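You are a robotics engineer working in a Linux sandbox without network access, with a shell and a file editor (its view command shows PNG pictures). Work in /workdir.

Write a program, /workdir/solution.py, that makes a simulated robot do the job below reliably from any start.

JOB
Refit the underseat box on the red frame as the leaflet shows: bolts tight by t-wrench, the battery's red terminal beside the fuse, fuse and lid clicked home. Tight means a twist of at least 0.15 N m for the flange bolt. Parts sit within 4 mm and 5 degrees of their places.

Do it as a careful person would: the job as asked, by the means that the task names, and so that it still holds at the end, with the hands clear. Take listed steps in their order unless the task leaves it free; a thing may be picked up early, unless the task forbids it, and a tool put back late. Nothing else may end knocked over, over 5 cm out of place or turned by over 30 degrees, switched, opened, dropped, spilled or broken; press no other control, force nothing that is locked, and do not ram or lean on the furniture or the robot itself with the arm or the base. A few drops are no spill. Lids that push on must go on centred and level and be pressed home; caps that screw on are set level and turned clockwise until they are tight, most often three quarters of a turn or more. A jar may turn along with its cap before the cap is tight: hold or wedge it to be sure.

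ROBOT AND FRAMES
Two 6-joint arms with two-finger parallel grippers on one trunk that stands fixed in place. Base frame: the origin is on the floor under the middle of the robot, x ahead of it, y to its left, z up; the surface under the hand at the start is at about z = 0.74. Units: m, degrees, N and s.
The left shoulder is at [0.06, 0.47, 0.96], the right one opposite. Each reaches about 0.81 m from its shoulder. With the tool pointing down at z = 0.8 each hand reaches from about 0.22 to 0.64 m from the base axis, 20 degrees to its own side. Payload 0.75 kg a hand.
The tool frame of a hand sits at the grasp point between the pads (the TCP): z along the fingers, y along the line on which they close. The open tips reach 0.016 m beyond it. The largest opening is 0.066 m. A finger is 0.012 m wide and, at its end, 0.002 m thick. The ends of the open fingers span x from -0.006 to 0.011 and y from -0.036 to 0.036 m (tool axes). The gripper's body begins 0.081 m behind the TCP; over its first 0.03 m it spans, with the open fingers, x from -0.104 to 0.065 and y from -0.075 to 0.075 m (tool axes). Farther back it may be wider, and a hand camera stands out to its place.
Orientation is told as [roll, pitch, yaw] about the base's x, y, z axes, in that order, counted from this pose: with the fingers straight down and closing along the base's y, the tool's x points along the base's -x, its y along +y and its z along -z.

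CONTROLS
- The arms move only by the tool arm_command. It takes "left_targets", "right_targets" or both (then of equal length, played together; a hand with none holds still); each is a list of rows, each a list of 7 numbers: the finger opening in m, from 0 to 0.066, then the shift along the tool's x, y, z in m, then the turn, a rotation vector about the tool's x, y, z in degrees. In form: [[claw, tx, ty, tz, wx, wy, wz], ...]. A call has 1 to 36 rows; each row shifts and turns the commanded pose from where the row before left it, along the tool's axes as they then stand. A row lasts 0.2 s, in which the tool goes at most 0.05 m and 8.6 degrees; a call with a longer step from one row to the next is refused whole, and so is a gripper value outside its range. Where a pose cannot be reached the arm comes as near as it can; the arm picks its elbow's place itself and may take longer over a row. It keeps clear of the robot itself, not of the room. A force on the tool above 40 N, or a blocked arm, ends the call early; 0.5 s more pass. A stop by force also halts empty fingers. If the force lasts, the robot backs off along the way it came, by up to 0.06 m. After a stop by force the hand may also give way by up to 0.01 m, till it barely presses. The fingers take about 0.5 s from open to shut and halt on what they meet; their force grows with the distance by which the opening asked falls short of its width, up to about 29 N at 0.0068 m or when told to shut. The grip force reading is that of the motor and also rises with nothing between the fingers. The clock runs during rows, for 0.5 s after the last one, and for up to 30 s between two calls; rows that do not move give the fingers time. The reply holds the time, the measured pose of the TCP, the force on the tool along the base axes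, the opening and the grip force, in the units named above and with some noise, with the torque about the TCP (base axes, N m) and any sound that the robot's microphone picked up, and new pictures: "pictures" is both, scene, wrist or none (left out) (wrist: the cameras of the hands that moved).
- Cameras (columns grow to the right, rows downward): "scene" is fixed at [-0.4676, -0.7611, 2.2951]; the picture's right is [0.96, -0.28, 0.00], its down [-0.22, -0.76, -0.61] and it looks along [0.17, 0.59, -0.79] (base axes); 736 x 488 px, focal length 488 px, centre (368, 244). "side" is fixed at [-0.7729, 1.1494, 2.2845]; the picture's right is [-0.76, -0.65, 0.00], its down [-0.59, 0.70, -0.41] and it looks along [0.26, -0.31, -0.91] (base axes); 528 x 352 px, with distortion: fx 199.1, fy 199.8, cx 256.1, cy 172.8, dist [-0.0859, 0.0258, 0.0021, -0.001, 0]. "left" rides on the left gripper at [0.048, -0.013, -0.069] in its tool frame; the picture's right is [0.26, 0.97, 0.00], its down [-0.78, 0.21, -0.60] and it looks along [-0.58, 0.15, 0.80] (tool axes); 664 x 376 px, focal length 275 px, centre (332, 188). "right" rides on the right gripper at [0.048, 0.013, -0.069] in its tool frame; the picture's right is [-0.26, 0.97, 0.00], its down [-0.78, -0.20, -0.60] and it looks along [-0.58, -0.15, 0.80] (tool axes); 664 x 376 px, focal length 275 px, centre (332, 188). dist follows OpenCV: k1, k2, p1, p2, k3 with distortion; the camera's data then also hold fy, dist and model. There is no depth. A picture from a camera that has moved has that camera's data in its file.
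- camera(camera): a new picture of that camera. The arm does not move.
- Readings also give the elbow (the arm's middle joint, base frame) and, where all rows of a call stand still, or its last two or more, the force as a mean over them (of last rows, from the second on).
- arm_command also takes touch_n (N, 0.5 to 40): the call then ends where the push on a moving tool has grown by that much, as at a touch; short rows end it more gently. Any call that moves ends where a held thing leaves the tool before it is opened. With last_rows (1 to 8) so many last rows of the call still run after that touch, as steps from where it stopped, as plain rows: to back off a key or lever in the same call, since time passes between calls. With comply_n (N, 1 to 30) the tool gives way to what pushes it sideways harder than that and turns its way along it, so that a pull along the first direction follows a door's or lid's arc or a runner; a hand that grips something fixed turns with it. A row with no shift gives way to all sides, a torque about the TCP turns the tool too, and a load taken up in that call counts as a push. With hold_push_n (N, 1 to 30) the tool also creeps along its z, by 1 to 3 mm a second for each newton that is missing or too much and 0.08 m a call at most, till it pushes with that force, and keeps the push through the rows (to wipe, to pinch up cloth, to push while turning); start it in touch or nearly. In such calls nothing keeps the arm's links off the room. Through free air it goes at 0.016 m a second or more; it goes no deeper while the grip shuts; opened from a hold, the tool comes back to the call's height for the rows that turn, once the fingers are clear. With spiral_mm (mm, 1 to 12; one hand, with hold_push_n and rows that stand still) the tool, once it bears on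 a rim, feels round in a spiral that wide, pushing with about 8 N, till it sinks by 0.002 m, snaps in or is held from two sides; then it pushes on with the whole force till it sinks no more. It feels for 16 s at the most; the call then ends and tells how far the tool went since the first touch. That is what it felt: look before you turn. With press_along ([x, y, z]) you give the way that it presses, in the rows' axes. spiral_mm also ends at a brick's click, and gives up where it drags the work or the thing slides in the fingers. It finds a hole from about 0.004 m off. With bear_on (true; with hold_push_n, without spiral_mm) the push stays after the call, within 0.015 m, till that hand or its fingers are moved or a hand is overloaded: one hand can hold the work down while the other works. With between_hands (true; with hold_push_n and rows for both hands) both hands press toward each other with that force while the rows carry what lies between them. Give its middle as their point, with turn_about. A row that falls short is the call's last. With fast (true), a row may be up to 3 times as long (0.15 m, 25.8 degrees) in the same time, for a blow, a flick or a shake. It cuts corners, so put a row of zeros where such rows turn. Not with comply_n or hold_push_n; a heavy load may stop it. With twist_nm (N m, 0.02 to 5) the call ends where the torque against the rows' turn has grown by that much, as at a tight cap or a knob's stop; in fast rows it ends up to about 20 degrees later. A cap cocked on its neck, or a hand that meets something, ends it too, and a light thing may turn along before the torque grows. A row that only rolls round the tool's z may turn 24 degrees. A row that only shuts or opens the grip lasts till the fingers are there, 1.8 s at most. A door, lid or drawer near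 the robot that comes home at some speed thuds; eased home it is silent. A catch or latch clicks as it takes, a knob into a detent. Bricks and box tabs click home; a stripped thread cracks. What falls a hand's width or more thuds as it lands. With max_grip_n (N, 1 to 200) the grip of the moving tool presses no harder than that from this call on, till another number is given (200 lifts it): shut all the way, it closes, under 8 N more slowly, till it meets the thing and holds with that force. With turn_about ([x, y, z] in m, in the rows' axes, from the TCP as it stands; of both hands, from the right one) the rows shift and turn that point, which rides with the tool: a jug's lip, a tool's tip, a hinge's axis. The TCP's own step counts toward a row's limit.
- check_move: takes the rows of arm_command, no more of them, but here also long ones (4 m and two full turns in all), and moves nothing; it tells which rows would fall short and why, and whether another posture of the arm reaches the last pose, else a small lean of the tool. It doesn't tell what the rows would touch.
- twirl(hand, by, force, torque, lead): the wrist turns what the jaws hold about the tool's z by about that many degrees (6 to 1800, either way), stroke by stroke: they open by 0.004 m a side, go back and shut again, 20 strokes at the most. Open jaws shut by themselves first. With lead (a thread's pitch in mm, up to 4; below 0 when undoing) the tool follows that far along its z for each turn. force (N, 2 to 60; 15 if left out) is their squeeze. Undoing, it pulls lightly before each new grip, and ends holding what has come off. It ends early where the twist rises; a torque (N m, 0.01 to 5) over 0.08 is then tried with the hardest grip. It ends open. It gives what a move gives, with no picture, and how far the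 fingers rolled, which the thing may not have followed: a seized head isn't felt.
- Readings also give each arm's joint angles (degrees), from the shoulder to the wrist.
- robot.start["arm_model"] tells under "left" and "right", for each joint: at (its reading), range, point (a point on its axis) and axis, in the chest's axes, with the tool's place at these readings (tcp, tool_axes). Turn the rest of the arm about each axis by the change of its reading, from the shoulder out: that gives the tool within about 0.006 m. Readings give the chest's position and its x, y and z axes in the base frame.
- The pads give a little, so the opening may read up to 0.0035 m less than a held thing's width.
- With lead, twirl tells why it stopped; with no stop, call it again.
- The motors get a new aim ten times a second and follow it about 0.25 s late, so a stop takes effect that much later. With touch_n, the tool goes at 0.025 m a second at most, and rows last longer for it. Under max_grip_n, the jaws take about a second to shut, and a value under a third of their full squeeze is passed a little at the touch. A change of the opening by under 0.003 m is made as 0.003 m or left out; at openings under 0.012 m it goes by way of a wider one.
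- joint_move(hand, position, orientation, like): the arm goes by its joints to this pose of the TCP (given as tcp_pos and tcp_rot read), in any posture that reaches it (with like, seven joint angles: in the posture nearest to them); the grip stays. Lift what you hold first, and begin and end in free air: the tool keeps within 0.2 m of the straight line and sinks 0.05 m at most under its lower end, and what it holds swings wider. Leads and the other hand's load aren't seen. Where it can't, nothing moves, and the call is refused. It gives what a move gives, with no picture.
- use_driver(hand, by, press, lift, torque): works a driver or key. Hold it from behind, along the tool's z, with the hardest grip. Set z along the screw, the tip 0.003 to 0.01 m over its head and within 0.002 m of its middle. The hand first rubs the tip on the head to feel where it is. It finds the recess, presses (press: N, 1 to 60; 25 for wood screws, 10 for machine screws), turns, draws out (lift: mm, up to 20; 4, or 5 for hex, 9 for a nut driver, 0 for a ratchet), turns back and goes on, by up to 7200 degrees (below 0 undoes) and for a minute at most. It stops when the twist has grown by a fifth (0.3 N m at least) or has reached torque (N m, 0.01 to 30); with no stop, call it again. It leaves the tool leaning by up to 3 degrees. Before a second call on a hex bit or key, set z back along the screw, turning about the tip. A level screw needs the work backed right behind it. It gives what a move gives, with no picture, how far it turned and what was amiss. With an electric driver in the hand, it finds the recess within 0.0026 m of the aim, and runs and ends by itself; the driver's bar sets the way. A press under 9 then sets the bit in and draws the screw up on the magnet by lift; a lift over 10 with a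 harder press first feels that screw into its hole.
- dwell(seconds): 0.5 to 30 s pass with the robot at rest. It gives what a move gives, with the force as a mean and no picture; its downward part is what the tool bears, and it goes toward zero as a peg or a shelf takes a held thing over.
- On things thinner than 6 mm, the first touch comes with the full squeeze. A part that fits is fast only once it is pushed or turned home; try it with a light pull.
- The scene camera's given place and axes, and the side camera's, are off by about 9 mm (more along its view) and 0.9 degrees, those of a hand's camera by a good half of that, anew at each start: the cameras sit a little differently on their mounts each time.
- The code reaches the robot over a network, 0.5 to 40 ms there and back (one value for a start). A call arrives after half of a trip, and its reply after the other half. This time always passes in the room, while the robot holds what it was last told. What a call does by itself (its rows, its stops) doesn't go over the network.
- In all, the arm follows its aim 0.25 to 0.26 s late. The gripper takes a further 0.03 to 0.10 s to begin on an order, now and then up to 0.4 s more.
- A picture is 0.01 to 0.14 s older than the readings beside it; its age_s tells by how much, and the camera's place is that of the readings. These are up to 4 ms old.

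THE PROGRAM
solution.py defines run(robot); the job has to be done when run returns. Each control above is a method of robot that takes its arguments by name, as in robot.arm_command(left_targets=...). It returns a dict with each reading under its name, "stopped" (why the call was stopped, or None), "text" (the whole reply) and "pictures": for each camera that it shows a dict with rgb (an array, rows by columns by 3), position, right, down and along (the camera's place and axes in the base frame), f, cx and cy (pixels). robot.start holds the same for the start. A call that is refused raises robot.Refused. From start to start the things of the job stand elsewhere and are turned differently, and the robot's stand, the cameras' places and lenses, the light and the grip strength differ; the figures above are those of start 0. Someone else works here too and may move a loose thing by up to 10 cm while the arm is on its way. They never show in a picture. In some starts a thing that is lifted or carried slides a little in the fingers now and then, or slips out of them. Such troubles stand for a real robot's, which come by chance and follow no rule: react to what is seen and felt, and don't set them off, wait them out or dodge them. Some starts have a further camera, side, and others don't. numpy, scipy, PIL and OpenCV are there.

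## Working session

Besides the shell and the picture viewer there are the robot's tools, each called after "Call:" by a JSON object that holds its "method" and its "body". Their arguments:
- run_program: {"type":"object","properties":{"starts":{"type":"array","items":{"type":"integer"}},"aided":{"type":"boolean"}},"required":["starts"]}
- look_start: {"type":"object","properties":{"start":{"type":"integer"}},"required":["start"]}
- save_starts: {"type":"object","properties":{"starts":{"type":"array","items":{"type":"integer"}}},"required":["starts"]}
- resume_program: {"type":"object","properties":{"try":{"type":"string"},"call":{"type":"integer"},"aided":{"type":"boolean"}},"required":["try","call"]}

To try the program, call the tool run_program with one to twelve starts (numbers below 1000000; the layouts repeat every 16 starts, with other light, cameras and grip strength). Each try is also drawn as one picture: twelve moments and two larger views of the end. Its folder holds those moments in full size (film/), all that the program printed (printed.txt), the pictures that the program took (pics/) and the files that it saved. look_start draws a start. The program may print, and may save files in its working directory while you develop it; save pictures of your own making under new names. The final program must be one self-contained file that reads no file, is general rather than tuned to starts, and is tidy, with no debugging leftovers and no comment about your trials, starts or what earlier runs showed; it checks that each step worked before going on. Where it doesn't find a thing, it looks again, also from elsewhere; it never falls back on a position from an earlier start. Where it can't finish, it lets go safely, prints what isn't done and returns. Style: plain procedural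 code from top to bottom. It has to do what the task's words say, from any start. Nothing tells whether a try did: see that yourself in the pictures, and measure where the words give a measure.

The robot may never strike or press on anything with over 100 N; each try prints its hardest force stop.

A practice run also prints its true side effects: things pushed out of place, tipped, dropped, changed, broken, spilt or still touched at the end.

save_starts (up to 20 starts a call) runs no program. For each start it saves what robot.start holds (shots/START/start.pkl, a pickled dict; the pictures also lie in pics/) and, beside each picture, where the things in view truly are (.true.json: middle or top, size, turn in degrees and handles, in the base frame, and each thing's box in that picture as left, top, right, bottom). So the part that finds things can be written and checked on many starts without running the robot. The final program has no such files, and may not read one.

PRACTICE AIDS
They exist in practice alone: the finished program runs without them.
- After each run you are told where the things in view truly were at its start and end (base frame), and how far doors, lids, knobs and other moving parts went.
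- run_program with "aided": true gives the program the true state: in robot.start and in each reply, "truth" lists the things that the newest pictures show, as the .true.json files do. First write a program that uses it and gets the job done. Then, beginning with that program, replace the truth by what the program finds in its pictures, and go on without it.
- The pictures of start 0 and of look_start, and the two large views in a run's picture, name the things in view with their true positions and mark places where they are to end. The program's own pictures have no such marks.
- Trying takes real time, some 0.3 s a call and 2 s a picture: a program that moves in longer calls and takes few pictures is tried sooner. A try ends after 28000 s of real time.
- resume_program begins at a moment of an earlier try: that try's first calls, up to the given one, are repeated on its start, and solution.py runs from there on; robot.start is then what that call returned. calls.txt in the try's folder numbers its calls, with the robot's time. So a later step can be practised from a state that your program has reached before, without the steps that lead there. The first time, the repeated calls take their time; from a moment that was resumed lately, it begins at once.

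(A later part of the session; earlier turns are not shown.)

```bash
cd /workdir; for s in 93 125 109 77 61 69 56 91; do echo "== $s"; sed -n '/== step 1/,$p' runs/075_start$s/debug.txt | grep -v "settle\|ring \[\|Not done\|== step" | cut -c1-190; done
```

```text
== 93
   see fuse [509.3 202.2 757.1] tilt 87.4 az -60.5 yaw -70.5 0.87 | TRUE off [-0.3 -0.6 -0.1] yaw 119 tilt 87
   see battery [606.3 328.4 739.5] tilt 0.1 az -170.1 yaw -70.8 0.4 | TRUE off [ 0.3 -0.6 -4.1] yaw -71 tilt 0
   pre fuse left [516.5 185.1 769.9] tilt 155.3 az 68.7 yaw -104.3 [ 0.3 -0.4 -0.3] 0.35 | TRUE off [-0.5 -1.3 -0.4] yaw 119 tilt 87
   put down fuse [295.8 149.2 747. ] tilt 87.0 az 160.0 yaw 160.0
   see box [ 466.6 -344.6  738.7] tilt 0.3 az 9.5 yaw -19.3 0.6 | TRUE off [-1.1 -0.5  0.9] yaw -19 tilt 0
   pre box right [ 455.  -446.8  833.4] tilt 149.5 az 147.7 yaw 157.6 [ 0.7  1.3 -0. ] 0.65 | TRUE off [-0.4  1.   0.9] yaw -19 tilt 0
   hold box [ -1.1 -11.6 -10.2] tilt 6.5 az 92.6 yaw 1.8 0.49 0.004 tilt 7 | TRUE off [ 1.2 -1.2  3.1] yaw -17 tilt 7
   hold box [-0.7  0.2 -1. ] tilt 1.0 az 80.2 yaw -0.1 0.46 0.004 tilt 5 | TRUE off [ 1.1 -0.7  2.8] yaw -90 tilt 5
   box at 0.135 [  0.1   0.2 134.2] tilt 0.2 az 151.2 yaw -0.1 strain 11.83481916930063
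   hold box [-0.2 -0.5 -0.4] tilt 0.2 az 130.7 yaw 0.3 0.51 0.004 tilt 0 | TRUE off [ 0.8 -0.5  1.5] yaw -90 tilt 1
   box at 0.122 [  0.4   1.1 123.3] tilt 0.1 az 17.8 yaw -0.2 strain 11.825468195905433
   hold box [ 0.2 -0.2  0.8] tilt 0.5 az -116.4 yaw 0.1 0.48 0.004 tilt 1 | TRUE off [-0.4 -0.6  2.7] yaw -90 tilt 1
   box at 0.075 [ 0.5 -0.4 75.6] tilt 0.1 az 98.3 yaw -0.1 strain 11.906169704556241
   hold box [ 0.5  0.2 -0.7] tilt 0.3 az 83.5 yaw -0.1 0.48 0.004 tilt 0 | TRUE off [ 0.7 -0.9  2.1] yaw -90 tilt 0
   box at 0.045 [ 0.4 -0.9 44. ] tilt 0.3 az 64.9 yaw -0.3 strain 11.967118444555336
   box at 0.025 [ 1.1  0.1 25.3] tilt 0.2 az -146.6 yaw -0.1 [-3.2, -4.8, -7.2]
   box at 0.006 [0.1 2.3 9.9] tilt 0.4 az -62.1 yaw -0.3 [-1.3, -2.8, -6.7]
   box [495.8  49.4 752.8] tilt 0.4 az 0.5 yaw -90.2 0.54 | TRUE off [ 0.2 -0.6  1. ] yaw -90 tilt 0
RESULT t 494.5 cpu 115 calls 203 pics 80 troubles []
== 125
   see fuse [509.8 203.7 756.5] tilt 86.4 az -63.0 yaw -47.3 0.86 | TRUE off [-0.5 -0.4 -0.4] yaw 119 tilt 87
   see battery [606.8 329.9 739.8] tilt 0.1 az -136.8 yaw -72.2 0.25 | TRUE off [ 0.7 -0.1 -3.8] yaw -71 tilt 0
   see battery [605.6 329.2 740. ] tilt 0.1 az 143.4 yaw -70.7 0.48 | TRUE off [-0.4 -0.7 -3.7] yaw -71 tilt 0
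   pre fuse left [515.9 186.2 769.5] tilt 153.8 az 64.8 yaw -106.2 [-0.3  0.3 -0.2] 0.38 | TRUE off [-0.6 -0.  -0.6] yaw 119 tilt 87
   put down fuse [264.4 157.  747. ] tilt 87.0 az 20.0 yaw 20.0
   see box [ 466.8 -344.6  740.1] tilt 0.2 az 67.8 yaw -19.2 0.54 | TRUE off [-1.1 -0.4  2.3] yaw -19 tilt 0
   pre box right [ 455.  -446.6  835. ] tilt 149.7 az 147.8 yaw 157.6 [-0.3  1.7  0. ] 0.63 | TRUE off [-1.3  1.6  2.3] yaw -19 tilt 0
   hold box [ -3.1 -12.1 -11.7] tilt 6.3 az 90.8 yaw 1.9 0.47 0.0039 tilt 7 | TRUE off [-0.9 -1.3  3.2] yaw -17 tilt 7
   hold box [ 0.1 -0.3 -0.2] tilt 0.8 az 71.5 yaw 0.3 0.45 0.0039 tilt 5 | TRUE off [-0.8 -0.2  3.1] yaw -90 tilt 5
   box at 0.135 [  0.9  -0.4 135.8] tilt 0.3 az 28.1 yaw -0.2 strain 11.830861514874702
   hold box [ 0.4  0.2 -1. ] tilt 0.6 az 130.1 yaw 0.1 0.44 0.0039 tilt 1 | TRUE off [-0.5  0.4  2.6] yaw -90 tilt 0
   box at 0.122 [  0.3   1.1 121.7] tilt 0.2 az 35.0 yaw -0.3 strain 11.847018741667439
   hold box [ 1.2  0.1 -0.7] tilt 0.2 az -137.5 yaw -0.0 0.44 0.0039 tilt 0 | TRUE off [-0.1 -1.6  2.1] yaw -90 tilt 1
   box at 0.075 [ 1.8 -0.1 74. ] tilt 0.2 az 174.8 yaw -0.0 strain 11.910170352270663
   hold box [-1.3 -0.   1.4] tilt 0.2 az 2.3 yaw -0.0 0.46 0.0039 tilt 0 | TRUE off [-0.6  0.6  2.8] yaw -90 tilt 1
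   box at 0.045 [-0.4 -0.5 45.7] tilt 0.1 az 32.3 yaw 0.1 strain 11.984026987878904
   box at 0.025 [ 1.9 -0.  25.4] tilt 0.2 az -149.2 yaw -0.1 [-5.5, -7.7, -7.7]
   box at 0.006 [0.3 2.1 9.3] tilt 0.3 az -89.1 yaw 0.0 [-1.0, -2.4, -5.3]
   box [494.6  50.9 753.8] tilt 0.5 az -44.5 yaw -89.8 0.52 | TRUE off [-1.1 -0.4  2. ] yaw -90 tilt 0
RESULT t 623.2 cpu 143 calls 247 pics 96 troubles []
== 109
   see fuse [509.9 203.3 756.3] tilt 83.9 az -60.9 yaw -59.8 0.86 | TRUE off [ 0.1 -0.5  0.1] yaw 119 tilt 87
   see battery [605.8 329.9 739.9] tilt 0.2 az 127.2 yaw -70.5 0.51 | TRUE off [-0.2  0.1 -3.7] yaw -71 tilt 0
   pre fuse left [517.9 183.1 770.5] tilt 157.7 az 72.5 yaw -71.8 [ 0.1 -0.2 -0.2] 0.39 | TRUE off [ 0.2 -0.8 -0.1] yaw 119 tilt 87
   put down fuse [264.6 161.3 747. ] tilt 87.0 az 20.0 yaw 20.0
   see box [ 467.6 -342.7  739. ] tilt 0.3 az 53.2 yaw -19.2 0.52 | TRUE off [-0.2  1.6  1.2] yaw -19 tilt 0
   pre box right [ 456.1 -444.6  834. ] tilt 149.7 az 148.0 yaw 157.6 [-0.3  0.6 -0. ] 0.6 | TRUE off [-0.5  2.1  1.2] yaw -19 tilt 0
   hold box [ -2.1 -10.9  -9.7] tilt 6.2 az 94.0 yaw 2.5 0.5 0.0038 tilt 7 | TRUE off [-0.3  0.2  2.9] yaw -17 tilt 7
   hold box [ 0.3 -0.4 -0.4] tilt 1.1 az 111.8 yaw -0.2 0.45 0.0038 tilt 5 | TRUE off [0.5 0.7 3.3] yaw -90 tilt 5
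   box at 0.135 [ -1.1  -0.6 137.6] tilt 0.3 az 22.3 yaw 0.0 strain 11.797925310420652
   hold box [ 1.  -0.2 -0.8] tilt 0.4 az 178.4 yaw 0.1 0.47 0.0038 tilt 0 | TRUE off [0.5 0.6 2.2] yaw -90 tilt 1
   box at 0.122 [  0.7  -0.8 121. ] tilt 0.2 az 97.6 yaw -0.3 strain 11.806475219877044
   hold box [-0.8  0.2  0.4] tilt 0.4 az -30.4 yaw 0.2 0.48 0.0038 tilt 0 | TRUE off [1.1 0.8 3.1] yaw -90 tilt 1
   box at 0.075 [-0.4 -1.  74.9] tilt 0.5 az 42.0 yaw -0.4 strain 11.906222100006914
   hold box [ 0.4  0.1 -0.7] tilt 0.2 az 142.7 yaw -0.0 0.48 0.0038 tilt 0 | TRUE off [0.6 0.5 1.3] yaw -91 tilt 0
   box at 0.045 [-0.8 -0.5 45.1] tilt 0.4 az 62.7 yaw -0.1 strain 11.987334612648198
   box at 0.025 [ 0.3  0.  24.4] tilt 0.2 az 42.4 yaw -0.3 [-1.1, -1.3, -6.2]
   box at 0.006 [-0.8  1.7 11. ] tilt 0.6 az -39.7 yaw 0.1 [-5.2, -5.0, -6.1]
   box [494.8  50.4 753.4] tilt 0.3 az 2.5 yaw -90.2 0.53 | TRUE off [0.1 0.4 1.6] yaw -90 tilt 0
RESULT t 751.8 cpu 185 calls 328 pics 133 troubles ['the right arm was stopped in row 7 (right hand): the force on the tool', 'the right arm was stopped in row 3 (right hand): the force on t
== 77
   see fuse [508.5 204.3 757. ] tilt 87.7 az -60.3 yaw -95.0 0.85 | TRUE off [-1.1  0.5 -0.4] yaw 119 tilt 87
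   see battery [605.6 330.6 739.5] tilt 0.1 az 130.3 yaw -71.0 0.49 | TRUE off [-0.4  0.7 -4.1] yaw -71 tilt 0
   pre fuse left [515.9 187.4 769.7] tilt 156.5 az 69.4 yaw -104.3 [ 0.8  0.4 -0.2] 0.36 | TRUE off [-0.5  0.8 -0.6] yaw 119 tilt 87
   put down fuse [265. 156. 747.] tilt 87.0 az 20.0 yaw 20.0
   see box [ 466.7 -344.   739.4] tilt 0.2 az 76.0 yaw -19.4 0.54 | TRUE off [-1.3  0.2  1.6] yaw -19 tilt 0
   pre box right [ 454.4 -446.   834.2] tilt 149.8 az 147.5 yaw 157.4 [ 0.4  1.5 -0. ] 0.64 | TRUE off [-0.8  1.8  1.6] yaw -19 tilt 0
   hold box [ -3.6 -10.6 -10.1] tilt 5.9 az 91.3 yaw 2.8 0.49 0.004 tilt 6 | TRUE off [ 0.  -0.2  3.3] yaw -16 tilt 7
   hold box [-0.2 -0.6 -0.2] tilt 0.9 az 82.5 yaw -0.1 0.46 0.004 tilt 5 | TRUE off [-0.1  1.2  3.1] yaw -90 tilt 5
   box at 0.135 [ -0.3  -0.6 133.8] tilt 0.1 az 49.4 yaw 0.1 strain 11.841009887992264
   hold box [ 0.1 -0.3 -0.3] tilt 0.2 az 132.2 yaw 0.3 0.45 0.004 tilt 0 | TRUE off [0.  0.3 2.4] yaw -90 tilt 1
   box at 0.122 [ -0.1   1.6 123. ] tilt 0.1 az -135.3 yaw 0.0 strain 11.878766256814387
   hold box [-0.3  0.2  0.2] tilt 0.1 az -122.9 yaw -0.2 0.44 0.004 tilt 0 | TRUE off [0.1 0.7 2.7] yaw -90 tilt 1
   box at 0.075 [-0.2  0.6 75. ] tilt 0.4 az -15.8 yaw -0.3 strain 11.91791057470272
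   hold box [ 1.1 -0.4 -0.4] tilt 0.3 az 166.8 yaw 0.1 0.48 0.004 tilt 0 | TRUE off [-0.3 -0.2  1.9] yaw -90 tilt 1
   box at 0.045 [ 0.9  0.2 44.3] tilt 0.1 az 159.4 yaw -0.2 strain 11.996198929433874
   box at 0.025 [ 1.5 -0.3 24.6] tilt 0.4 az -158.6 yaw 0.2 [-0.5, -2.0, -6.0]
   box at 0.006 [-0.6  2.1 10.9] tilt 0.6 az -46.6 yaw -0.1 [-0.6, -2.6, -6.3]
   box [496.1  51.6 753.1] tilt 0.2 az -116.2 yaw -90.2 0.54 | TRUE off [-0.   1.4  1.3] yaw -90 tilt 0
RESULT t 592.1 cpu 141 calls 239 pics 92 troubles []
== 61
   see fuse [509.8 204.1 756.8] tilt 90.0 az -62.1 yaw 27.2 0.84 | TRUE off [-0.2  0.  -1.1] yaw 119 tilt 87
   see battery [605.8 330.1 739.6] tilt 0.2 az 158.5 yaw -71.0 0.45 | TRUE off [-0.3  0.1 -4.1] yaw -71 tilt 0
   pre fuse left [518.5 183.1 768.9] tilt 155.0 az 69.2 yaw -106.3 [-0.9  0.7 -0.2] 0.36 | TRUE off [-1.1  0.7 -1.3] yaw 119 tilt 87
   put down fuse [263.4 150.9 747. ] tilt 87.0 az 20.0 yaw 20.0
   see box [ 466.8 -343.4  739.4] tilt 0.2 az -31.5 yaw -19.2 0.56 | TRUE off [-1.   0.5  1.6] yaw -19 tilt 0
   pre box right [ 455.1 -445.9  833.8] tilt 149.5 az 147.4 yaw 157.8 [ 0.4  1.4 -0.1] 0.63 | TRUE off [-0.5  1.8  1.5] yaw -19 tilt 0
   hold box [ -2.2 -10.7 -10. ] tilt 5.7 az 99.2 yaw 2.7 0.46 0.0038 tilt 6 | TRUE off [-0.4 -0.6  2.7] yaw -17 tilt 6
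   hold box [-0.5  0.2  0. ] tilt 1.2 az 83.4 yaw -0.5 0.45 0.0038 tilt 5 | TRUE off [-0.  -0.1  3.6] yaw -91 tilt 5
   box at 0.135 [ -0.3  -0.8 136.5] tilt 0.4 az 43.6 yaw -0.2 strain 11.807753741166131
   hold box [-0.4 -0.6 -0.8] tilt 0.4 az 112.2 yaw 0.1 0.44 0.0038 tilt 1 | TRUE off [-1.1  0.7  1.1] yaw -90 tilt 0
   box at 0.122 [  1.1  -1.2 122.5] tilt 0.2 az 139.6 yaw -0.2 strain 11.787283447690267
   hold box [-0.1  0.   0.9] tilt 0.1 az -124.3 yaw 0.4 0.44 0.0038 tilt 0 | TRUE off [-0.6  0.5  3.7] yaw -90 tilt 1
   box at 0.075 [ 0.4 -1.1 75. ] tilt 0.2 az 112.0 yaw 0.1 strain 11.884731626696233
   hold box [ 0.6 -0.2  0.1] tilt 0.1 az 110.7 yaw -0.2 0.47 0.0038 tilt 0 | TRUE off [-0.4  0.6  3.4] yaw -90 tilt 1
   box at 0.045 [-0.6  0.9 44.6] tilt 0.2 az 46.7 yaw -0.4 strain 12.000498551780963
   box at 0.025 [-1.2 -0.2 25.3] tilt 0.3 az 38.8 yaw -0.2 [0.9, 2.7, -7.5]
   box at 0.006 [-0.9  1.5 12.3] tilt 0.6 az -11.8 yaw -0.1 [-0.8, -0.1, -4.4]
   box [494.9  50.6 753.9] tilt 0.3 az 151.1 yaw -90.5 0.49 | TRUE off [-1.4  0.8  2.1] yaw -90 tilt 0
RESULT t 499.2 cpu 108 calls 211 pics 80 troubles []
== 69
   see box [ 513.9 -381.3  739.1] tilt 0.3 az -30.2 yaw -93.9 0.47 | TRUE off [ 0.2 -0.5  1.3] yaw -94 tilt 0
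   pre box right [ 408.2 -422.8  834. ] tilt 149.6 az 73.3 yaw 82.9 [ 0.5  0.4 -0. ] 0.58 | TRUE off [0.9 0.1 1.3] yaw -94 tilt 0
   slid [-0.03 -0.03  0.  ] [ 2.7 -0.3  0.2] tilt 0.3 az -57.8 yaw -0.3 6.908854994494865
   hold box [ -2.  -13.1 -12. ] tilt 6.9 az 99.1 yaw 3.1 0.4 0.004 tilt 7 | TRUE off [0.4 0.7 2.6] yaw -92 tilt 7
   hold box [1.4 0.2 0.1] tilt 0.9 az 140.7 yaw -0.6 0.48 0.004 tilt 4 | TRUE off [0.5 0.2 3.8] yaw -91 tilt 5
   box at 0.135 [ -1.3   0.4 135.9] tilt 0.3 az -17.0 yaw -0.1 strain 12.010402235903996
   hold box [ 0.2 -0.1 -0.8] tilt 0.2 az -179.7 yaw 0.4 0.44 0.004 tilt 0 | TRUE off [ 1.3 -0.2  2. ] yaw -90 tilt 1
   box at 0.122 [  0.3  -0.5 122.3] tilt 0.3 az 74.6 yaw -0.0 strain 12.011229675882007
   hold box [ 0.9 -0.  -0. ] tilt 0.3 az 141.6 yaw -0.2 0.49 0.004 tilt 0 | TRUE off [ 1.2 -1.4  3.2] yaw -90 tilt 0
   box at 0.075 [-0.1  1.3 76. ] tilt 0.2 az -84.3 yaw -0.2 strain 12.113176727159576
   hold box [-0.3 -0.4 -1. ] tilt 0.4 az 164.8 yaw 0.1 0.49 0.004 tilt 0 | TRUE off [1.3 0.2 2.2] yaw -90 tilt 1
   box at 0.045 [ 0.8 -0.5 44.7] tilt 0.2 az 46.6 yaw -0.1 strain 12.136318665104046
   box at 0.025 [-1.1  0.8 26.4] tilt 0.1 az -3.2 yaw -0.1 [3.2, 2.1, -5.4]
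   box at 0.006 [-0.3  2.5 10.7] tilt 0.5 az -37.5 yaw -0.3 [-3.2, -2.3, -5.4]
   box [595.8   0.2 753.3] tilt 0.8 az 4.3 yaw -90.2 0.52 | TRUE off [0.5 0.2 1.5] yaw -90 tilt 0
RESULT t 413.8 cpu 91 calls 180 pics 73 troubles []
== 56
   see box [ 499.7 -384.8  738.8] tilt 0.2 az -10.3 yaw -77.3 0.54 | TRUE off [-0.1  0.2  1. ] yaw -77 tilt 0
   pre box right [ 406.3 -425.3  835.9] tilt 169.1 az 74.3 yaw 97.9 [ 0.6 -0.3 -0. ] 0.55 | TRUE off [0.6 0.2 1. ] yaw -77 tilt 0
   slid [ 0.02 -0.04  0.  ] [4.4 1.3 0.4] tilt 0.4 az 7.0 yaw -0.7 7.945537395842642
   hold box [ -2.4 -11.2  -9.7] tilt 7.0 az 90.1 yaw 1.1 0.4 0.004 tilt 7 | TRUE off [1.6 0.2 4.5] yaw -76 tilt 7
   [163 arm_command] stopped in row 6 (right hand): the held thing left the tool; the commanded pose is now the measured one
 ['traced', 'fit_box', 'lower_box', 'fetch', 'go_above', 'travel', 'follow', 'send']
Trouble: the right arm was stopped in row 6 (right hand): the held thing left the tool; the commanded pose is now the measured one
   found box [ 519.4 -435.1  739.3] tilt 0.1 az -63.0 yaw -73.0 0.53
   see box [ 519.5 -434.9  739.1] tilt 0.0 az -97.2 yaw -72.8 0.53 | TRUE off [0.5 0.  1.3] yaw -73 tilt 0
   pre box right [ 428.  -477.4  836.8] tilt 169.0 az 77.6 yaw -77.7 [-0.2 -0.2  0. ] 0.52 | TRUE off [ 0.3 -0.2  1.3] yaw -73 tilt 0
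   [190 arm_command] stopped in row 7 (right hand): the held thing left the tool; the commanded pose is now the measured one
 ['traced', 'fit_box', 'lower_box', 'fetch', 'take', 'line', 'follow', 'send']
Trouble: the right arm was stopped in row 7 (right hand): the held thing left the tool; the commanded pose is now the measured one
   found box [ 522.9 -435.   739.3] tilt 0.1 az -82.7 yaw -69.9 0.51
   see box [ 522.6 -434.8  739.2] tilt 0.3 az -72.0 yaw -69.9 0.56 | TRUE off [ 1.7 -0.1  1.4] yaw -70 tilt 0
   pre box right [ 434.1 -484.5  836.8] tilt 159.2 az 92.6 yaw -73.9 [-0.7  0.5 -0. ] 0.49 | TRUE off [1.1 0.3 1.4] yaw -70 tilt 0
   hold box [ -0.9 -10.9 -10.8] tilt 6.7 az 99.4 yaw 1.9 0.44 0.0039 tilt 7 | TRUE off [ 1.4 -0.7  3.3] yaw -68 tilt 7
   hold box [ 3.3 -2.1 -4.3] tilt 3.3 az 149.4 yaw 0.2 0.46 0.004 tilt 3 | TRUE off [1.  0.4 3.7] yaw -90 tilt 3
   box at 0.135 [ -0.6  -1.5 133.3] tilt 0.3 az 114.8 yaw -0.0 strain 10.336502656013776
   hold box [ 0.9  0.2 -0.3] tilt 0.4 az -169.2 yaw -0.2 0.48 0.0042 tilt 0 | TRUE off [ 0.3 -0.   3.5] yaw -90 tilt 1
   box at 0.122 [ -0.2  -1.  124.8] tilt 0.3 az 28.0 yaw -0.1 strain 10.29488771379773
   hold box [ 0.7  0.2 -0.3] tilt 0.1 az -108.2 yaw -0.2 0.49 0.004 tilt 0 | TRUE off [ 1.1 -0.   2.6] yaw -90 tilt 1
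   box at 0.075 [ 1.5  0.4 76.4] tilt 0.2 az -35.8 yaw 0.0 strain 10.397296681219263
   hold box [-0.3 -0.3 -0.3] tilt 0.4 az -105.1 yaw 0.1 0.5 0.004 tilt 1 | TRUE off [0.3 0.6 2.2] yaw -90 tilt 1
   box at 0.045 [-0.3 -1.7 45.2] tilt 0.2 az 78.1 yaw 0.3 strain 10.52437301625099
   box at 0.025 [-2.2  0.6 26.9] tilt 0.3 az -3.8 yaw 0.1 [1.6, 2.5, -6.2]
   box at 0.006 [-0.6  0.4  7.9] tilt 0.1 az 4.7 yaw 0.1 [1.8, 2.8, -4.8]
   box [446.4   1.2 752.4] tilt 0.4 az -42.0 yaw -89.7 0.53 | TRUE off [0.7 1.  0.6] yaw -90 tilt 0
RESULT t 711.4 cpu 193 calls 271 pics 104 troubles ['the right arm was stopped in row 6 (right hand): the held thing left t', 'the right arm was stopped in row 7 (right hand): the held thing
== 91
   see box [ 426.1 -433.9  739.8] tilt 0.1 az -57.5 yaw 87.7 0.51 | TRUE off [-1.9  0.   2. ] yaw 88 tilt 0
   pre box right [ 527.  -421.3  837.1] tilt 175.4 az 170.7 yaw -97.9 [ 0.2  0.4 -0.2] 0.53 | TRUE off [-1.9  0.7  1.8] yaw 88 tilt 0
   slid [-0.03 -0.03  0.  ] [-2.7 -0.6 -1.4] tilt 0.2 az -99.1 yaw 0.3 9.312916345539563
   hold box [  1.9 -12.1 -12. ] tilt 7.4 az 97.2 yaw -0.4 0.41 0.004 tilt 7 | TRUE off [-1.3  1.   3.4] yaw 88 tilt 7
   hold box [ 0.6  0.  -0.9] tilt 0.6 az 114.2 yaw 0.0 0.44 0.0042 tilt 0 | TRUE off [-1.  -0.4  1.5] yaw -89 tilt 0
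   box at 0.135 [  0.2  -1.1 136.3] tilt 0.2 az 80.6 yaw 0.2 strain 11.08263041469704
   hold box [-1.  -0.2  0.5] tilt 0.3 az 85.5 yaw 0.0 0.42 0.0042 tilt 1 | TRUE off [-0.2  0.4  3.2] yaw -90 tilt 0
   box at 0.122 [  1.1  -0.1 120.4] tilt 0.2 az 102.9 yaw 0.2 strain 11.070767852777317
   hold box [ 0.8 -0.4 -0.9] tilt 0.3 az 168.7 yaw 0.1 0.44 0.0042 tilt 1 | TRUE off [-0.7 -0.4  2.4] yaw -90 tilt 0
   box at 0.075 [ 0.4 -0.  75.9] tilt 0.1 az -114.6 yaw -0.0 strain 11.122334897569626
   hold box [-0.2  0.4  0.4] tilt 0.2 az -9.4 yaw 0.1 0.43 0.0042 tilt 0 | TRUE off [-1.3 -0.4  2.5] yaw -90 tilt 1
   box at 0.045 [ 0.5 -1.2 43. ] tilt 0.3 az 127.7 yaw 0.1 strain 11.199442627506969
   box at 0.025 [-0.7 -0.1 24.4] tilt 0.1 az -141.1 yaw 0.3 [-0.4, -0.2, -8.3]
   box at 0.006 [1.  0.8 7.2] tilt 0.2 az -65.5 yaw -0.1 [-3.6, -7.3, -8.8]
   box [495.4 -49.4 753. ] tilt 0.4 az 5.4 yaw -90.2 0.55 | TRUE off [-0.2  0.6  1.2] yaw -90 tilt 0
RESULT t 439.4 cpu 95 calls 187 pics 77 troubles []
```

```bash
cd /workdir && sed -n '1,/== step 1/p' runs/075_start109/debug.txt | cut -c1-250; ls runs/075_start109; cat src/p7.py src/p7c.py
```

```text
== step 0 finding the things call 3 t 2.5 cpu 0 pics 0 19:50:03
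   found frame [495.2  50.2 740.5] tilt 0.1 az 53.8 yaw -90.2 0.43
   found box [ 468.  -344.7  739.2] tilt 0.2 az 64.9 yaw -19.2 0.48
   found battery [606.2 329.1 740. ] tilt 0.2 az 155.8 yaw -70.7 0.48
   found lid [597.4 516.9 740.3] tilt 0.0 az -17.1 yaw 159.7 0.44
   found rack [385.1 395.1 740.1] tilt 0.0 az -40.8 yaw -0.2 0.48
   found wrench [395.1 540.2 748.4] tilt 0.1 az -49.8 yaw 179.8 0.38
   speck fuse [522. 183. 749.] [508.4 202.9 756.9] tilt 87.3 az -60.0 yaw -71.9 0.87 | TRUE off [-1.1 -0.8 -0.3] yaw 119 tilt 87
   speck bolt 1 [408. 296. 749.] [397.5 283.7 746.8] tilt 100.3 az 3.6 yaw -162.3 0.45 | TRUE off [-0.   0.7 -0.1] yaw -118 tilt 106
   speck bolt 1 [423. 366. 749.] [423.5 367.8 749. ] tilt 178.7 az 46.7 yaw 176.9 0.72 | TRUE off [ 0.5 -0.2  0.5] yaw -1 tilt 180
   speck bolt 1 [402. 469. 749.] [402.5 461.5 754.9] tilt 99.0 az 100.1 yaw -93.2 0.54 | TRUE off [-0.4 -1.  -0.1] yaw 101 tilt 100
   speck bolt 1 [405. 282. 749.] [397.3 282.4 747.3] tilt 104.0 az 2.1 yaw 115.0 0.47 | TRUE off [-0.2 -0.6  0.4] yaw -118 tilt 106
   speck bolt 1 [362. 492. 749.] [362.4 499.5 754.7] tilt 98.8 az -89.3 yaw 86.3 0.27 | none
   speck bolt 1 [374. 564. 749.] [367.9 568.8 753.5] tilt 64.4 az -37.5 yaw -5.6 0.2 | none
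   speck bolt 1 [368. 246. 749.] [368.6 249.8 757.2] tilt 52.6 az -20.0 yaw -18.7 0.22 | none
   speck bolt 1 [492. 348. 749.] [492.7 349.6 746.5] tilt 105.4 az -71.3 yaw 44.1 0.43 | TRUE off [-0.5  0.1 -0.4] yaw -136 tilt 106
   [115 arm_command] stopped in row 7 (right hand): the force on the tool passed its limit at 46 N (the readings are from after the stop); the commanded pose is now the measured one
 ['traced', 'explore', 'find_small', 'look', 'follow', 'send']
Trouble: the right arm was stopped in row 7 (right hand): the force on the tool passed its limit at 46 N (the readings are from after the stop); the commanded pose is now the measured one
   [119 arm_command] stopped in row 3 (right hand): the force on the tool passed its limit at 56 N (the readings are from after the stop); the commanded pose is now the measured one
Trouble: the right arm was stopped in row 3 (right hand): the force on the tool passed its limit at 56 N (the readings are from after the stop); the commanded pose is now the measured one
   found frame [495.5  50.6 740.8] tilt 0.3 az -166.0 yaw -90.0 0.44
   found box [ 468.5 -343.2  739.9] tilt 0.2 az 76.1 yaw -19.1 0.48
   found battery [606.  329.7 739.9] tilt 0.2 az 155.8 yaw -70.8 0.45
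   found lid [596.9 517.8 740.3] tilt 0.1 az 23.9 yaw 160.1 0.45
   found rack [384.7 395.2 740.2] tilt 0.1 az -85.9 yaw 0.0 0.47
   found wrench [394.8 540.5 747.4] tilt 0.1 az -64.4 yaw 0.0 0.37
   speck fuse [525. 182. 749.] [508.9 203.6 757.1] tilt 89.2 az -59.4 yaw -27.2 0.85 | TRUE off [-0.5 -0.1 -0.7] yaw 119 tilt 87
   speck bolt 1 [399. 284. 749.] [396.9 282.9 747.2] tilt 104.8 az 0.4 yaw 114.6 0.51 | TRUE off [-0.6 -0.1  0.4] yaw -118 tilt 106
   speck bolt 1 [492. 348. 749.] [492.7 350.3 747.2] tilt 105.2 az -70.5 yaw 42.1 0.5 | TRUE off [-0.5  0.7  0.4] yaw -136 tilt 106
   speck bolt 1 [402. 468. 749.] [402.3 461.8 754.9] tilt 97.1 az 101.3 yaw -85.6 0.55 | TRUE off [-0.6 -0.7 -0.1] yaw 101 tilt 100
   speck bolt 1 [369. 246. 749.] [370.1 251.3 758.3] tilt 176.9 az -87.5 yaw 179.0 0.22 | none
   speck bolt 1 [420. 366. 749.] [423.6 368.2 749.1] tilt 179.0 az -110.4 yaw -19.4 0.71 | TRUE off [0.6 0.3 0.6] yaw -1 tilt 180
== step 1 the box on the frame call 224 t 508.4 cpu 146 pics 101 19:59:43
calls.txt
ck_00.pkl
ck_01.pkl
ck_02.pkl
debug.txt
fail_116.pkl
film
film.png
log.pkl
pics
printed.txt
solution.py


# ------------------------------------------------- survey and calibration

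def survey():
    for h in HANDS[::-1]:
        park(h)
    WORLD['unseen'] = UNSEEN
    views = survey_half('left') + survey_half('right')
    del WORLD['unseen']
    return views


def survey_half(h):
    """Pictures of one half of the bench from high up, in postures that differ as much as they can."""
    chosen = [ARM[h]['q']]
    for y, x in product((0.55, 0.4, 0.25, 0.1, -0.05), (0.28, 0.4, 0.52, 0.64)):
        tries = (solve(h, look_pose(h, np.array([x, y * SIDE[h], NOW['table']]), *how), parked(h), 10)
                 for how in RANDOM.uniform((0.26, 0, -180, -180), (0.5, 42, 180, 180), (400, 4)))
        options = [q for q in tries if q is not None and -80 < q[0] * SIDE[h] < 25 and abs(q[3]) < 110
                   and abs(q[4]) > 12 and abs(q[5]) < 130 and 0.02 < clearance(h, q, 0.066) < 0.07]
        options.sort(key=lambda q: np.linalg.norm((q - chosen) * [1, 2, 1.5, 1, 1, 0.5], axis=1).min())
        chosen += options[-1:]
    views, left = [], chosen[1:]
    while left:
        travel(h, left.pop(np.argmin(np.abs(left - ARM[h]['q']).max(1))), 0.066)
        views.append(snap(h))
    park(h)
    return views


BOLTS = ['bolt %d' % n for n in (1, 2, 3, 4)]
BENCH = np.array([0.52, 0]), np.array([0.28, 0.66])    # the middle and the half size of what the hands can reach
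SURE = 0.27                                            # a large thing that fits with this score is there
COLOURS = np.array([[1, 1, 1], [2, 0, -2], [-1, 2, -1]]).T * [1 / 3, 0.7, 0.7]


def put(name, P):
    """Note where a thing is."""
    PLACE[name] = P
    WORLD[name] = kind(name)['blocks'](P)


def middle(name, P=None):
    return at(PLACE[name] if P is None else P, np.array(kind(name)['centre']) * MM)


def floors(place):
    """The heights of what a small thing at about a place may lie on."""
    heights = place[2] + np.arange(-24, 16, 0.5) * MM
    columns = [np.r_[xy, 0] + heights[:, None] * Z for xy in ring(6, 4) * MM + place[:2]]
    solid = [heights[distances(column, BOLTS + ['fuse', 'astray']) < 0] for column in columns]
    return {inside[-1] for inside in solid if len(inside)}


def levels(name):
    """The heights above the table on which a thing may lie, once it has been carried about."""
    if name == 'box':
        return np.array([0, BOX_RISE, 45, 80, PLATE_TOP]) * MM
    in_box = [4.4, COLLAR_TOP] + ([] if 'lies' in kind(name) else [34, 99.5])
    return np.array([0] + [BOX_RISE + z for z in in_box if 'box' in FITTED]) * MM


def redness(views, points):
    colours = [cv2.remap(view['rgb'], np.float32(project(view['camera'], points))[None], None, cv2.INTER_LINEAR)
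               for view in views]
    return np.mean(np.log(np.array(colours) + 25.0) @ [1, -0.5, -0.5])


def distinctness(view, model, T):
    """How much the colours within a shape's outline differ from all around it, and suit the thing: the fuse
    is yellow, and a bolt is not brown."""
    pixels = np.clip(project(view['camera'], at(T, model['points'])), 0, [WIDTH - 1, HEIGHT - 1])
    corner = np.maximum(pixels.min(0) - 10, 0).astype(int)
    part = tuple(slice(a, int(b) + 10) for a, b in zip(corner, pixels.max(0)))[::-1]
    free, image = view['free'][part], log_image(dict(rgb=view['rgb'][part]))
    mask = np.zeros_like(free)
    for faces in model['solids']:
        own = (model['points'] @ faces[:, :3].T - faces[:, 3]).max(1) < 0.1 * MM
        cv2.fillConvexPoly(mask, cv2.convexHull(np.int32((pixels[own] - corner) * 8 + 0.5)), 1, shift=3)
    away = cv2.distanceTransform(1 - mask, cv2.DIST_L2, 3)
    inside, around = image[cv2.erode(mask, np.ones((3, 3))) * free > 0], image[(away > 2.5) & (away < 8)]
    if min(len(inside), len(around)) < 10:
        return 0
    gaps = np.percentile(cdist(inside[::len(inside) // 300 + 1] @ COLOURS, around @ COLOURS), 3, axis=1)
    alien = 1.2 - 2 * np.percentile(yellowness(inside), 75) if model is FUSE else np.percentile(inside @ [1, 0, -1], 75)
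    return 0.5 * np.mean(gaps / (gaps + 0.08)) - 0.3 * max(0, alien)


def likeness(name, views, T):
    """The pose near T of the fuse or a bolt, and how well its edges and colours bear it out."""
    model = kind(name)['model']
    T, score = refine(views, model, T, [1, 1, 0.7, 3, 3, 6], (1.3, 1, 1, 0, 0, 0))
    return T, score + sum(distinctness(view, model, T) for view in views) / max(len(views), 1)


def ruled_out(name, P):
    """A small thing cannot be inside another, nor where the fingers keep missing it; and a collar of the box
    only looks like a bolt on its head."""
    centre = middle(name, P)
    collar = cdist(at(inv(PLACE['box']), [centre])[:, :2], HOLES * MM).min() < 0.005 and P[2, 2] < -0.9
    misses = sum(np.linalg.norm(centre - other) < 0.008 for other in NOW['missed'])
    return collar or misses > 2 or distances(centre[None], ('table', 'astray', name))[0] < 0.002


def fit_small(name, views, place):
    """The pose and likeness of a bolt or fuse that lies, in whatever way, close to a place."""
    K, views = kind(name), showing(views, place)[:3]
    grid = np.pad(lattice((-11, 11), (-11, 11), (0, 0), 1.4) / MM, ((0, 0), (0, 3)))
    fits = []
    for R in K['lies']:
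        found = []
        for floor, yaw in product(floors(place), range(0, 360 if abs(R[2, 2]) < 0.9 else 180, 18)):
            T = resting(K['model'], rz(yaw) @ R, np.r_[place[:2], floor])
            scores = edge_scores(views, K['model'], T, grid, 1.3)[0]
            found.append((scores.max(), shift(grid[scores.argmax(), :3] * MM) @ T))
        fits += [likeness(name, views, T) for _, T in sorted(found, key=lambda fit: -fit[0])[:3]]
    return max((fit for fit in fits if not ruled_out(name, fit[0])), key=lambda fit: fit[1], default=(shift(place), 0))


def fit_large(name, views, P):
    """The pose of a thing that stands at about P, or there the other way round, and its score."""
    views = showing(views, middle(name, P))[:6]
    spread = [2.5, 2.5, 1, 0.3, 0.3, 1.5] if P[2, 3] < NOW['table'] + 0.01 * P[2, 2] else [4, 4, 7, 4, 4, 2.5]
    P, score = max((refine(views, kind(name)['model'], P @ pose(rz(turn)), spread) for turn in (0, 180)),
                   key=lambda fit: fit[1])
    if name == 'battery' and views:
        pad = lattice((-16, 6), (34, 54), (86.7, 86.7), 4)
        if redness(views, at(P, pad)) > redness(views, at(P, pad * [1, -1, 1])):
            P, score = refine(views, BATTERY, P @ pose(rz(180)), spread)
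    return P, score


def find_large(name, views, centre, reach, heights, R=np.eye(3)):
    """Find a thing in the views, within `reach` of a place and at one of some heights above the table."""
    fits = [fit_large(name, views, P) for floor in heights
            for P in candidates(views, kind(name)['model'], R, centre, reach, floor)]
    P, score = max(fits, key=lambda fit: fit[1], default=(None, 0))
    print('   found', name, P is not None and desc(P), round(score, 2))  # DBG
    if score > SURE:
        put(name, P)
    return score > SURE


def find_small(names, views, centre, reach, heights):
    """Look closer at each place where the views hint at the fuse or a bolt, until these are all found."""
    hints = [(mark, place) for floor in heights
             for mark, place in specks(names[0], views, centre, reach, NOW['table'] + floor + 0.009)
             if any(abs(place[2] - z - 0.005) < 0.011 for z in floors(place))
             and distances(place + np.outer([0.008, 0.02], Z), ('table', 'rack', 'astray')).min() > 0.003]
    likely, certain = kind(names[0])['scores']
    close, tried, fits = [], [], []
    for _, place in sorted(hints, key=lambda hint: -hint[0]):
        if sum(score > certain for _, score in fits) == len(names) or len(tried) > 12 + 25 * np.max(reach):
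            break
        if any(np.linalg.norm(place - other) < 0.007 for other in tried):
            continue
        tried.append(place)
        if len(showing(close, place, 0.26)) < 2:
            close = close[-20:] + look(np.r_[place[:2], max(floors(place)) + 0.008], 0.19, 2, ('astray',), (0, 35))
        P, score = fit_small(names[0], close, place)
        print('   speck', names[0], (place * 1000).round(), desc(P), round(score, 2), NOW['is'](names[0], P))  # DBG
        same = [fit for fit in fits if np.linalg.norm(middle(names[0], fit[0]) - middle(names[0], P)) < 0.011]
        if score > max([likely] + [fit[1] for fit in same]):
            fits = [fit for fit in fits if not any(fit is other for other in same)] + [(P, score)]
    for name, (P, _) in zip(names, sorted(fits, key=lambda fit: -fit[1])):
        put(name, P)
    return len(fits) >= len(names)


def map_room(marks):
    """From the marks of the survey: the free part of the bench, the leaning leaflet and the room's side."""
    R = rz(wrap(bearing(PLACE['frame'][:3, 0]), 90))
    bench = marks[np.abs(marks[:, 2] - NOW['table']) < 0.002] @ R
    low, high = np.percentile(bench, (0.3, 99.7), axis=0) / MM
    NOW['spots'] = lattice((low[0] + 25, high[0] - 25), (low[1] + 25, high[1] - 25), [NOW['table'] / MM] * 2, 15) @ R.T
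    side = min(-620, low[1] - 70, at(PLACE['box'], outline('box'))[:, 1].min() / MM - 70)
    WORLD['room'] = [TRUNK, block(np.eye(4), (-600, 600), (-1200, side), (0, 2000))]
    heights = marks[:, 2] - NOW['table']
    raised = marks[(heights > 0.025) & (heights < 0.13) & (distances(marks, ('table',)) > 0.02)] - Z * NOW['table']
    best = (0,)
    for yaw in np.arange(-40, 40, 0.5):
        T = pose(rz(yaw) @ ry(-LEAFLET_SLOPE), Z * NOW['table'])
        local = raised @ T[:3, :3]
        for depth in local[::len(local) // 100 + 1, 2]:
            flat = local[np.abs(local[:, 2] - depth) < 0.003]
            best = max(best, (len(flat), T, flat), key=lambda b: b[0])
    if best[0] > 7:
        (_, right, front), (_, left, _) = np.percentile(best[2], (2, 98), axis=0) / MM
        foot = -front / np.tan(np.radians(LEAFLET_SLOPE))
        WORLD['room'].append(block(best[1], (foot, foot + 335), (min(right, left - 450), max(left, right + 450)),
                                   (front - 200, front + 6)))


def explore():
    """Calibrate the arms and find everything."""
    WORLD.clear()
    PLACE.clear()
    WORLD['room'] = UNSEEN
    views = survey()
    marks = calibrate(views)
    for name in ('frame', 'box', 'battery', 'lid', 'rack', 'wrench'):
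        if not find_large(name, views, *BENCH, [STAND_FLOOR * MM * (name == 'wrench')]):
            raise Failed('the %s was not found' % name)
    stand = pose(rz(bearing(PLACE['rack'][:3, 0])), np.r_[PLACE['wrench'][:2, 3], NOW['table']])
    put('stand', stand)
    NOW['bar'] = bearing(PLACE['wrench'][:3, 0])
    map_room(marks)
    if not all([find_small(names, views, *BENCH, [0]) for names in (['fuse'], BOLTS)]) and NOW['chance'] < 2:
        raise Failed('the fuse or a bolt was not found')


def seek(name):
    """Find a thing that isn't where it was: around that place, else anywhere on the bench or in the box."""
    def find(views, centre, reach):
        if 'lies' in kind(name):
            return find_small([name], views, centre, reach, levels(name))
        return find_large(name, views, centre, reach, levels(name), kind(name)['rests'][0])

    found, before = False, WORLD.pop(name, [])
    if name in PLACE:
        last = middle(name)
        size = np.linalg.norm(outline(name) - np.array(kind(name)['centre']) * MM, axis=1).max() / MM
        below = last - np.outer(np.arange(0, 0.6, 0.005), Z)
        centre = below[np.argmax(distances(below) < 0.01)]
        top = (centre[2] - NOW['table']) / MM + min(2 * size, 120)
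        WORLD['astray'] = [block(shift(np.r_[centre[:2], NOW['table']]), *[(-size - 100, size + 100)] * 2, (0, top))]
        WORLD['astray'] += before
        found = find(look(centre, 0.3, 6, list(WORLD), (0, 30)), centre, 0.14)
    if not found and 'box' in FITTED:
        views = [view for x in (-110, 0, 100) for view in
                 look(at(PLACE['box'], np.array([x, 0, 5]) * MM), 0.28, 3, ('astray',), (0, 20))]
        found = find(views, middle('box'), 0.2)
    found = found or find(survey(), *BENCH)
    WORLD.pop('astray', None)
    if not found:
        if before:
            WORLD[name] = before
        raise Failed('the %s was not found' % name)


def in_place(name, views):
    """Tell if the views show a thing about where it is believed to be, and note where exactly."""
    if 'lies' in kind(name):
        P, score = fit_small(name, views, middle(name))
    else:
        P, score = refine(showing(views, middle(name)), kind(name)['model'], PLACE[name], [3, 3, 0.5, 0.2, 0.2, 2.5])
    if views: print('   see', name, desc(P), round(score, 2), NOW['is'](name, P))  # DBG
    there = score > kind(name).get('scores', [SURE])[0]
    if there:
        put(name, P)
    return there


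def locate(name):
    """Look where a thing is now, and also its large neighbours: someone may have moved them."""
    for _ in range(3):
        if name in WORLD:
            views = look(middle(name), 0.16 if 'lies' in kind(name) else 0.22, 2, (name,))
            if in_place(name, views):
                break
        seek(name)
    else:
        raise Failed('the %s was not found' % name)
    for other in ('battery', 'lid'):
        if other != name and other not in FITTED and np.linalg.norm((middle(other) - middle(name))[:2]) < 0.27:
            if not (other in WORLD and (in_place(other, showing(views, middle(other), 0.3))
                                        or in_place(other, look(middle(other), 0.25, 2, (other,))))):
                seek(other)
```

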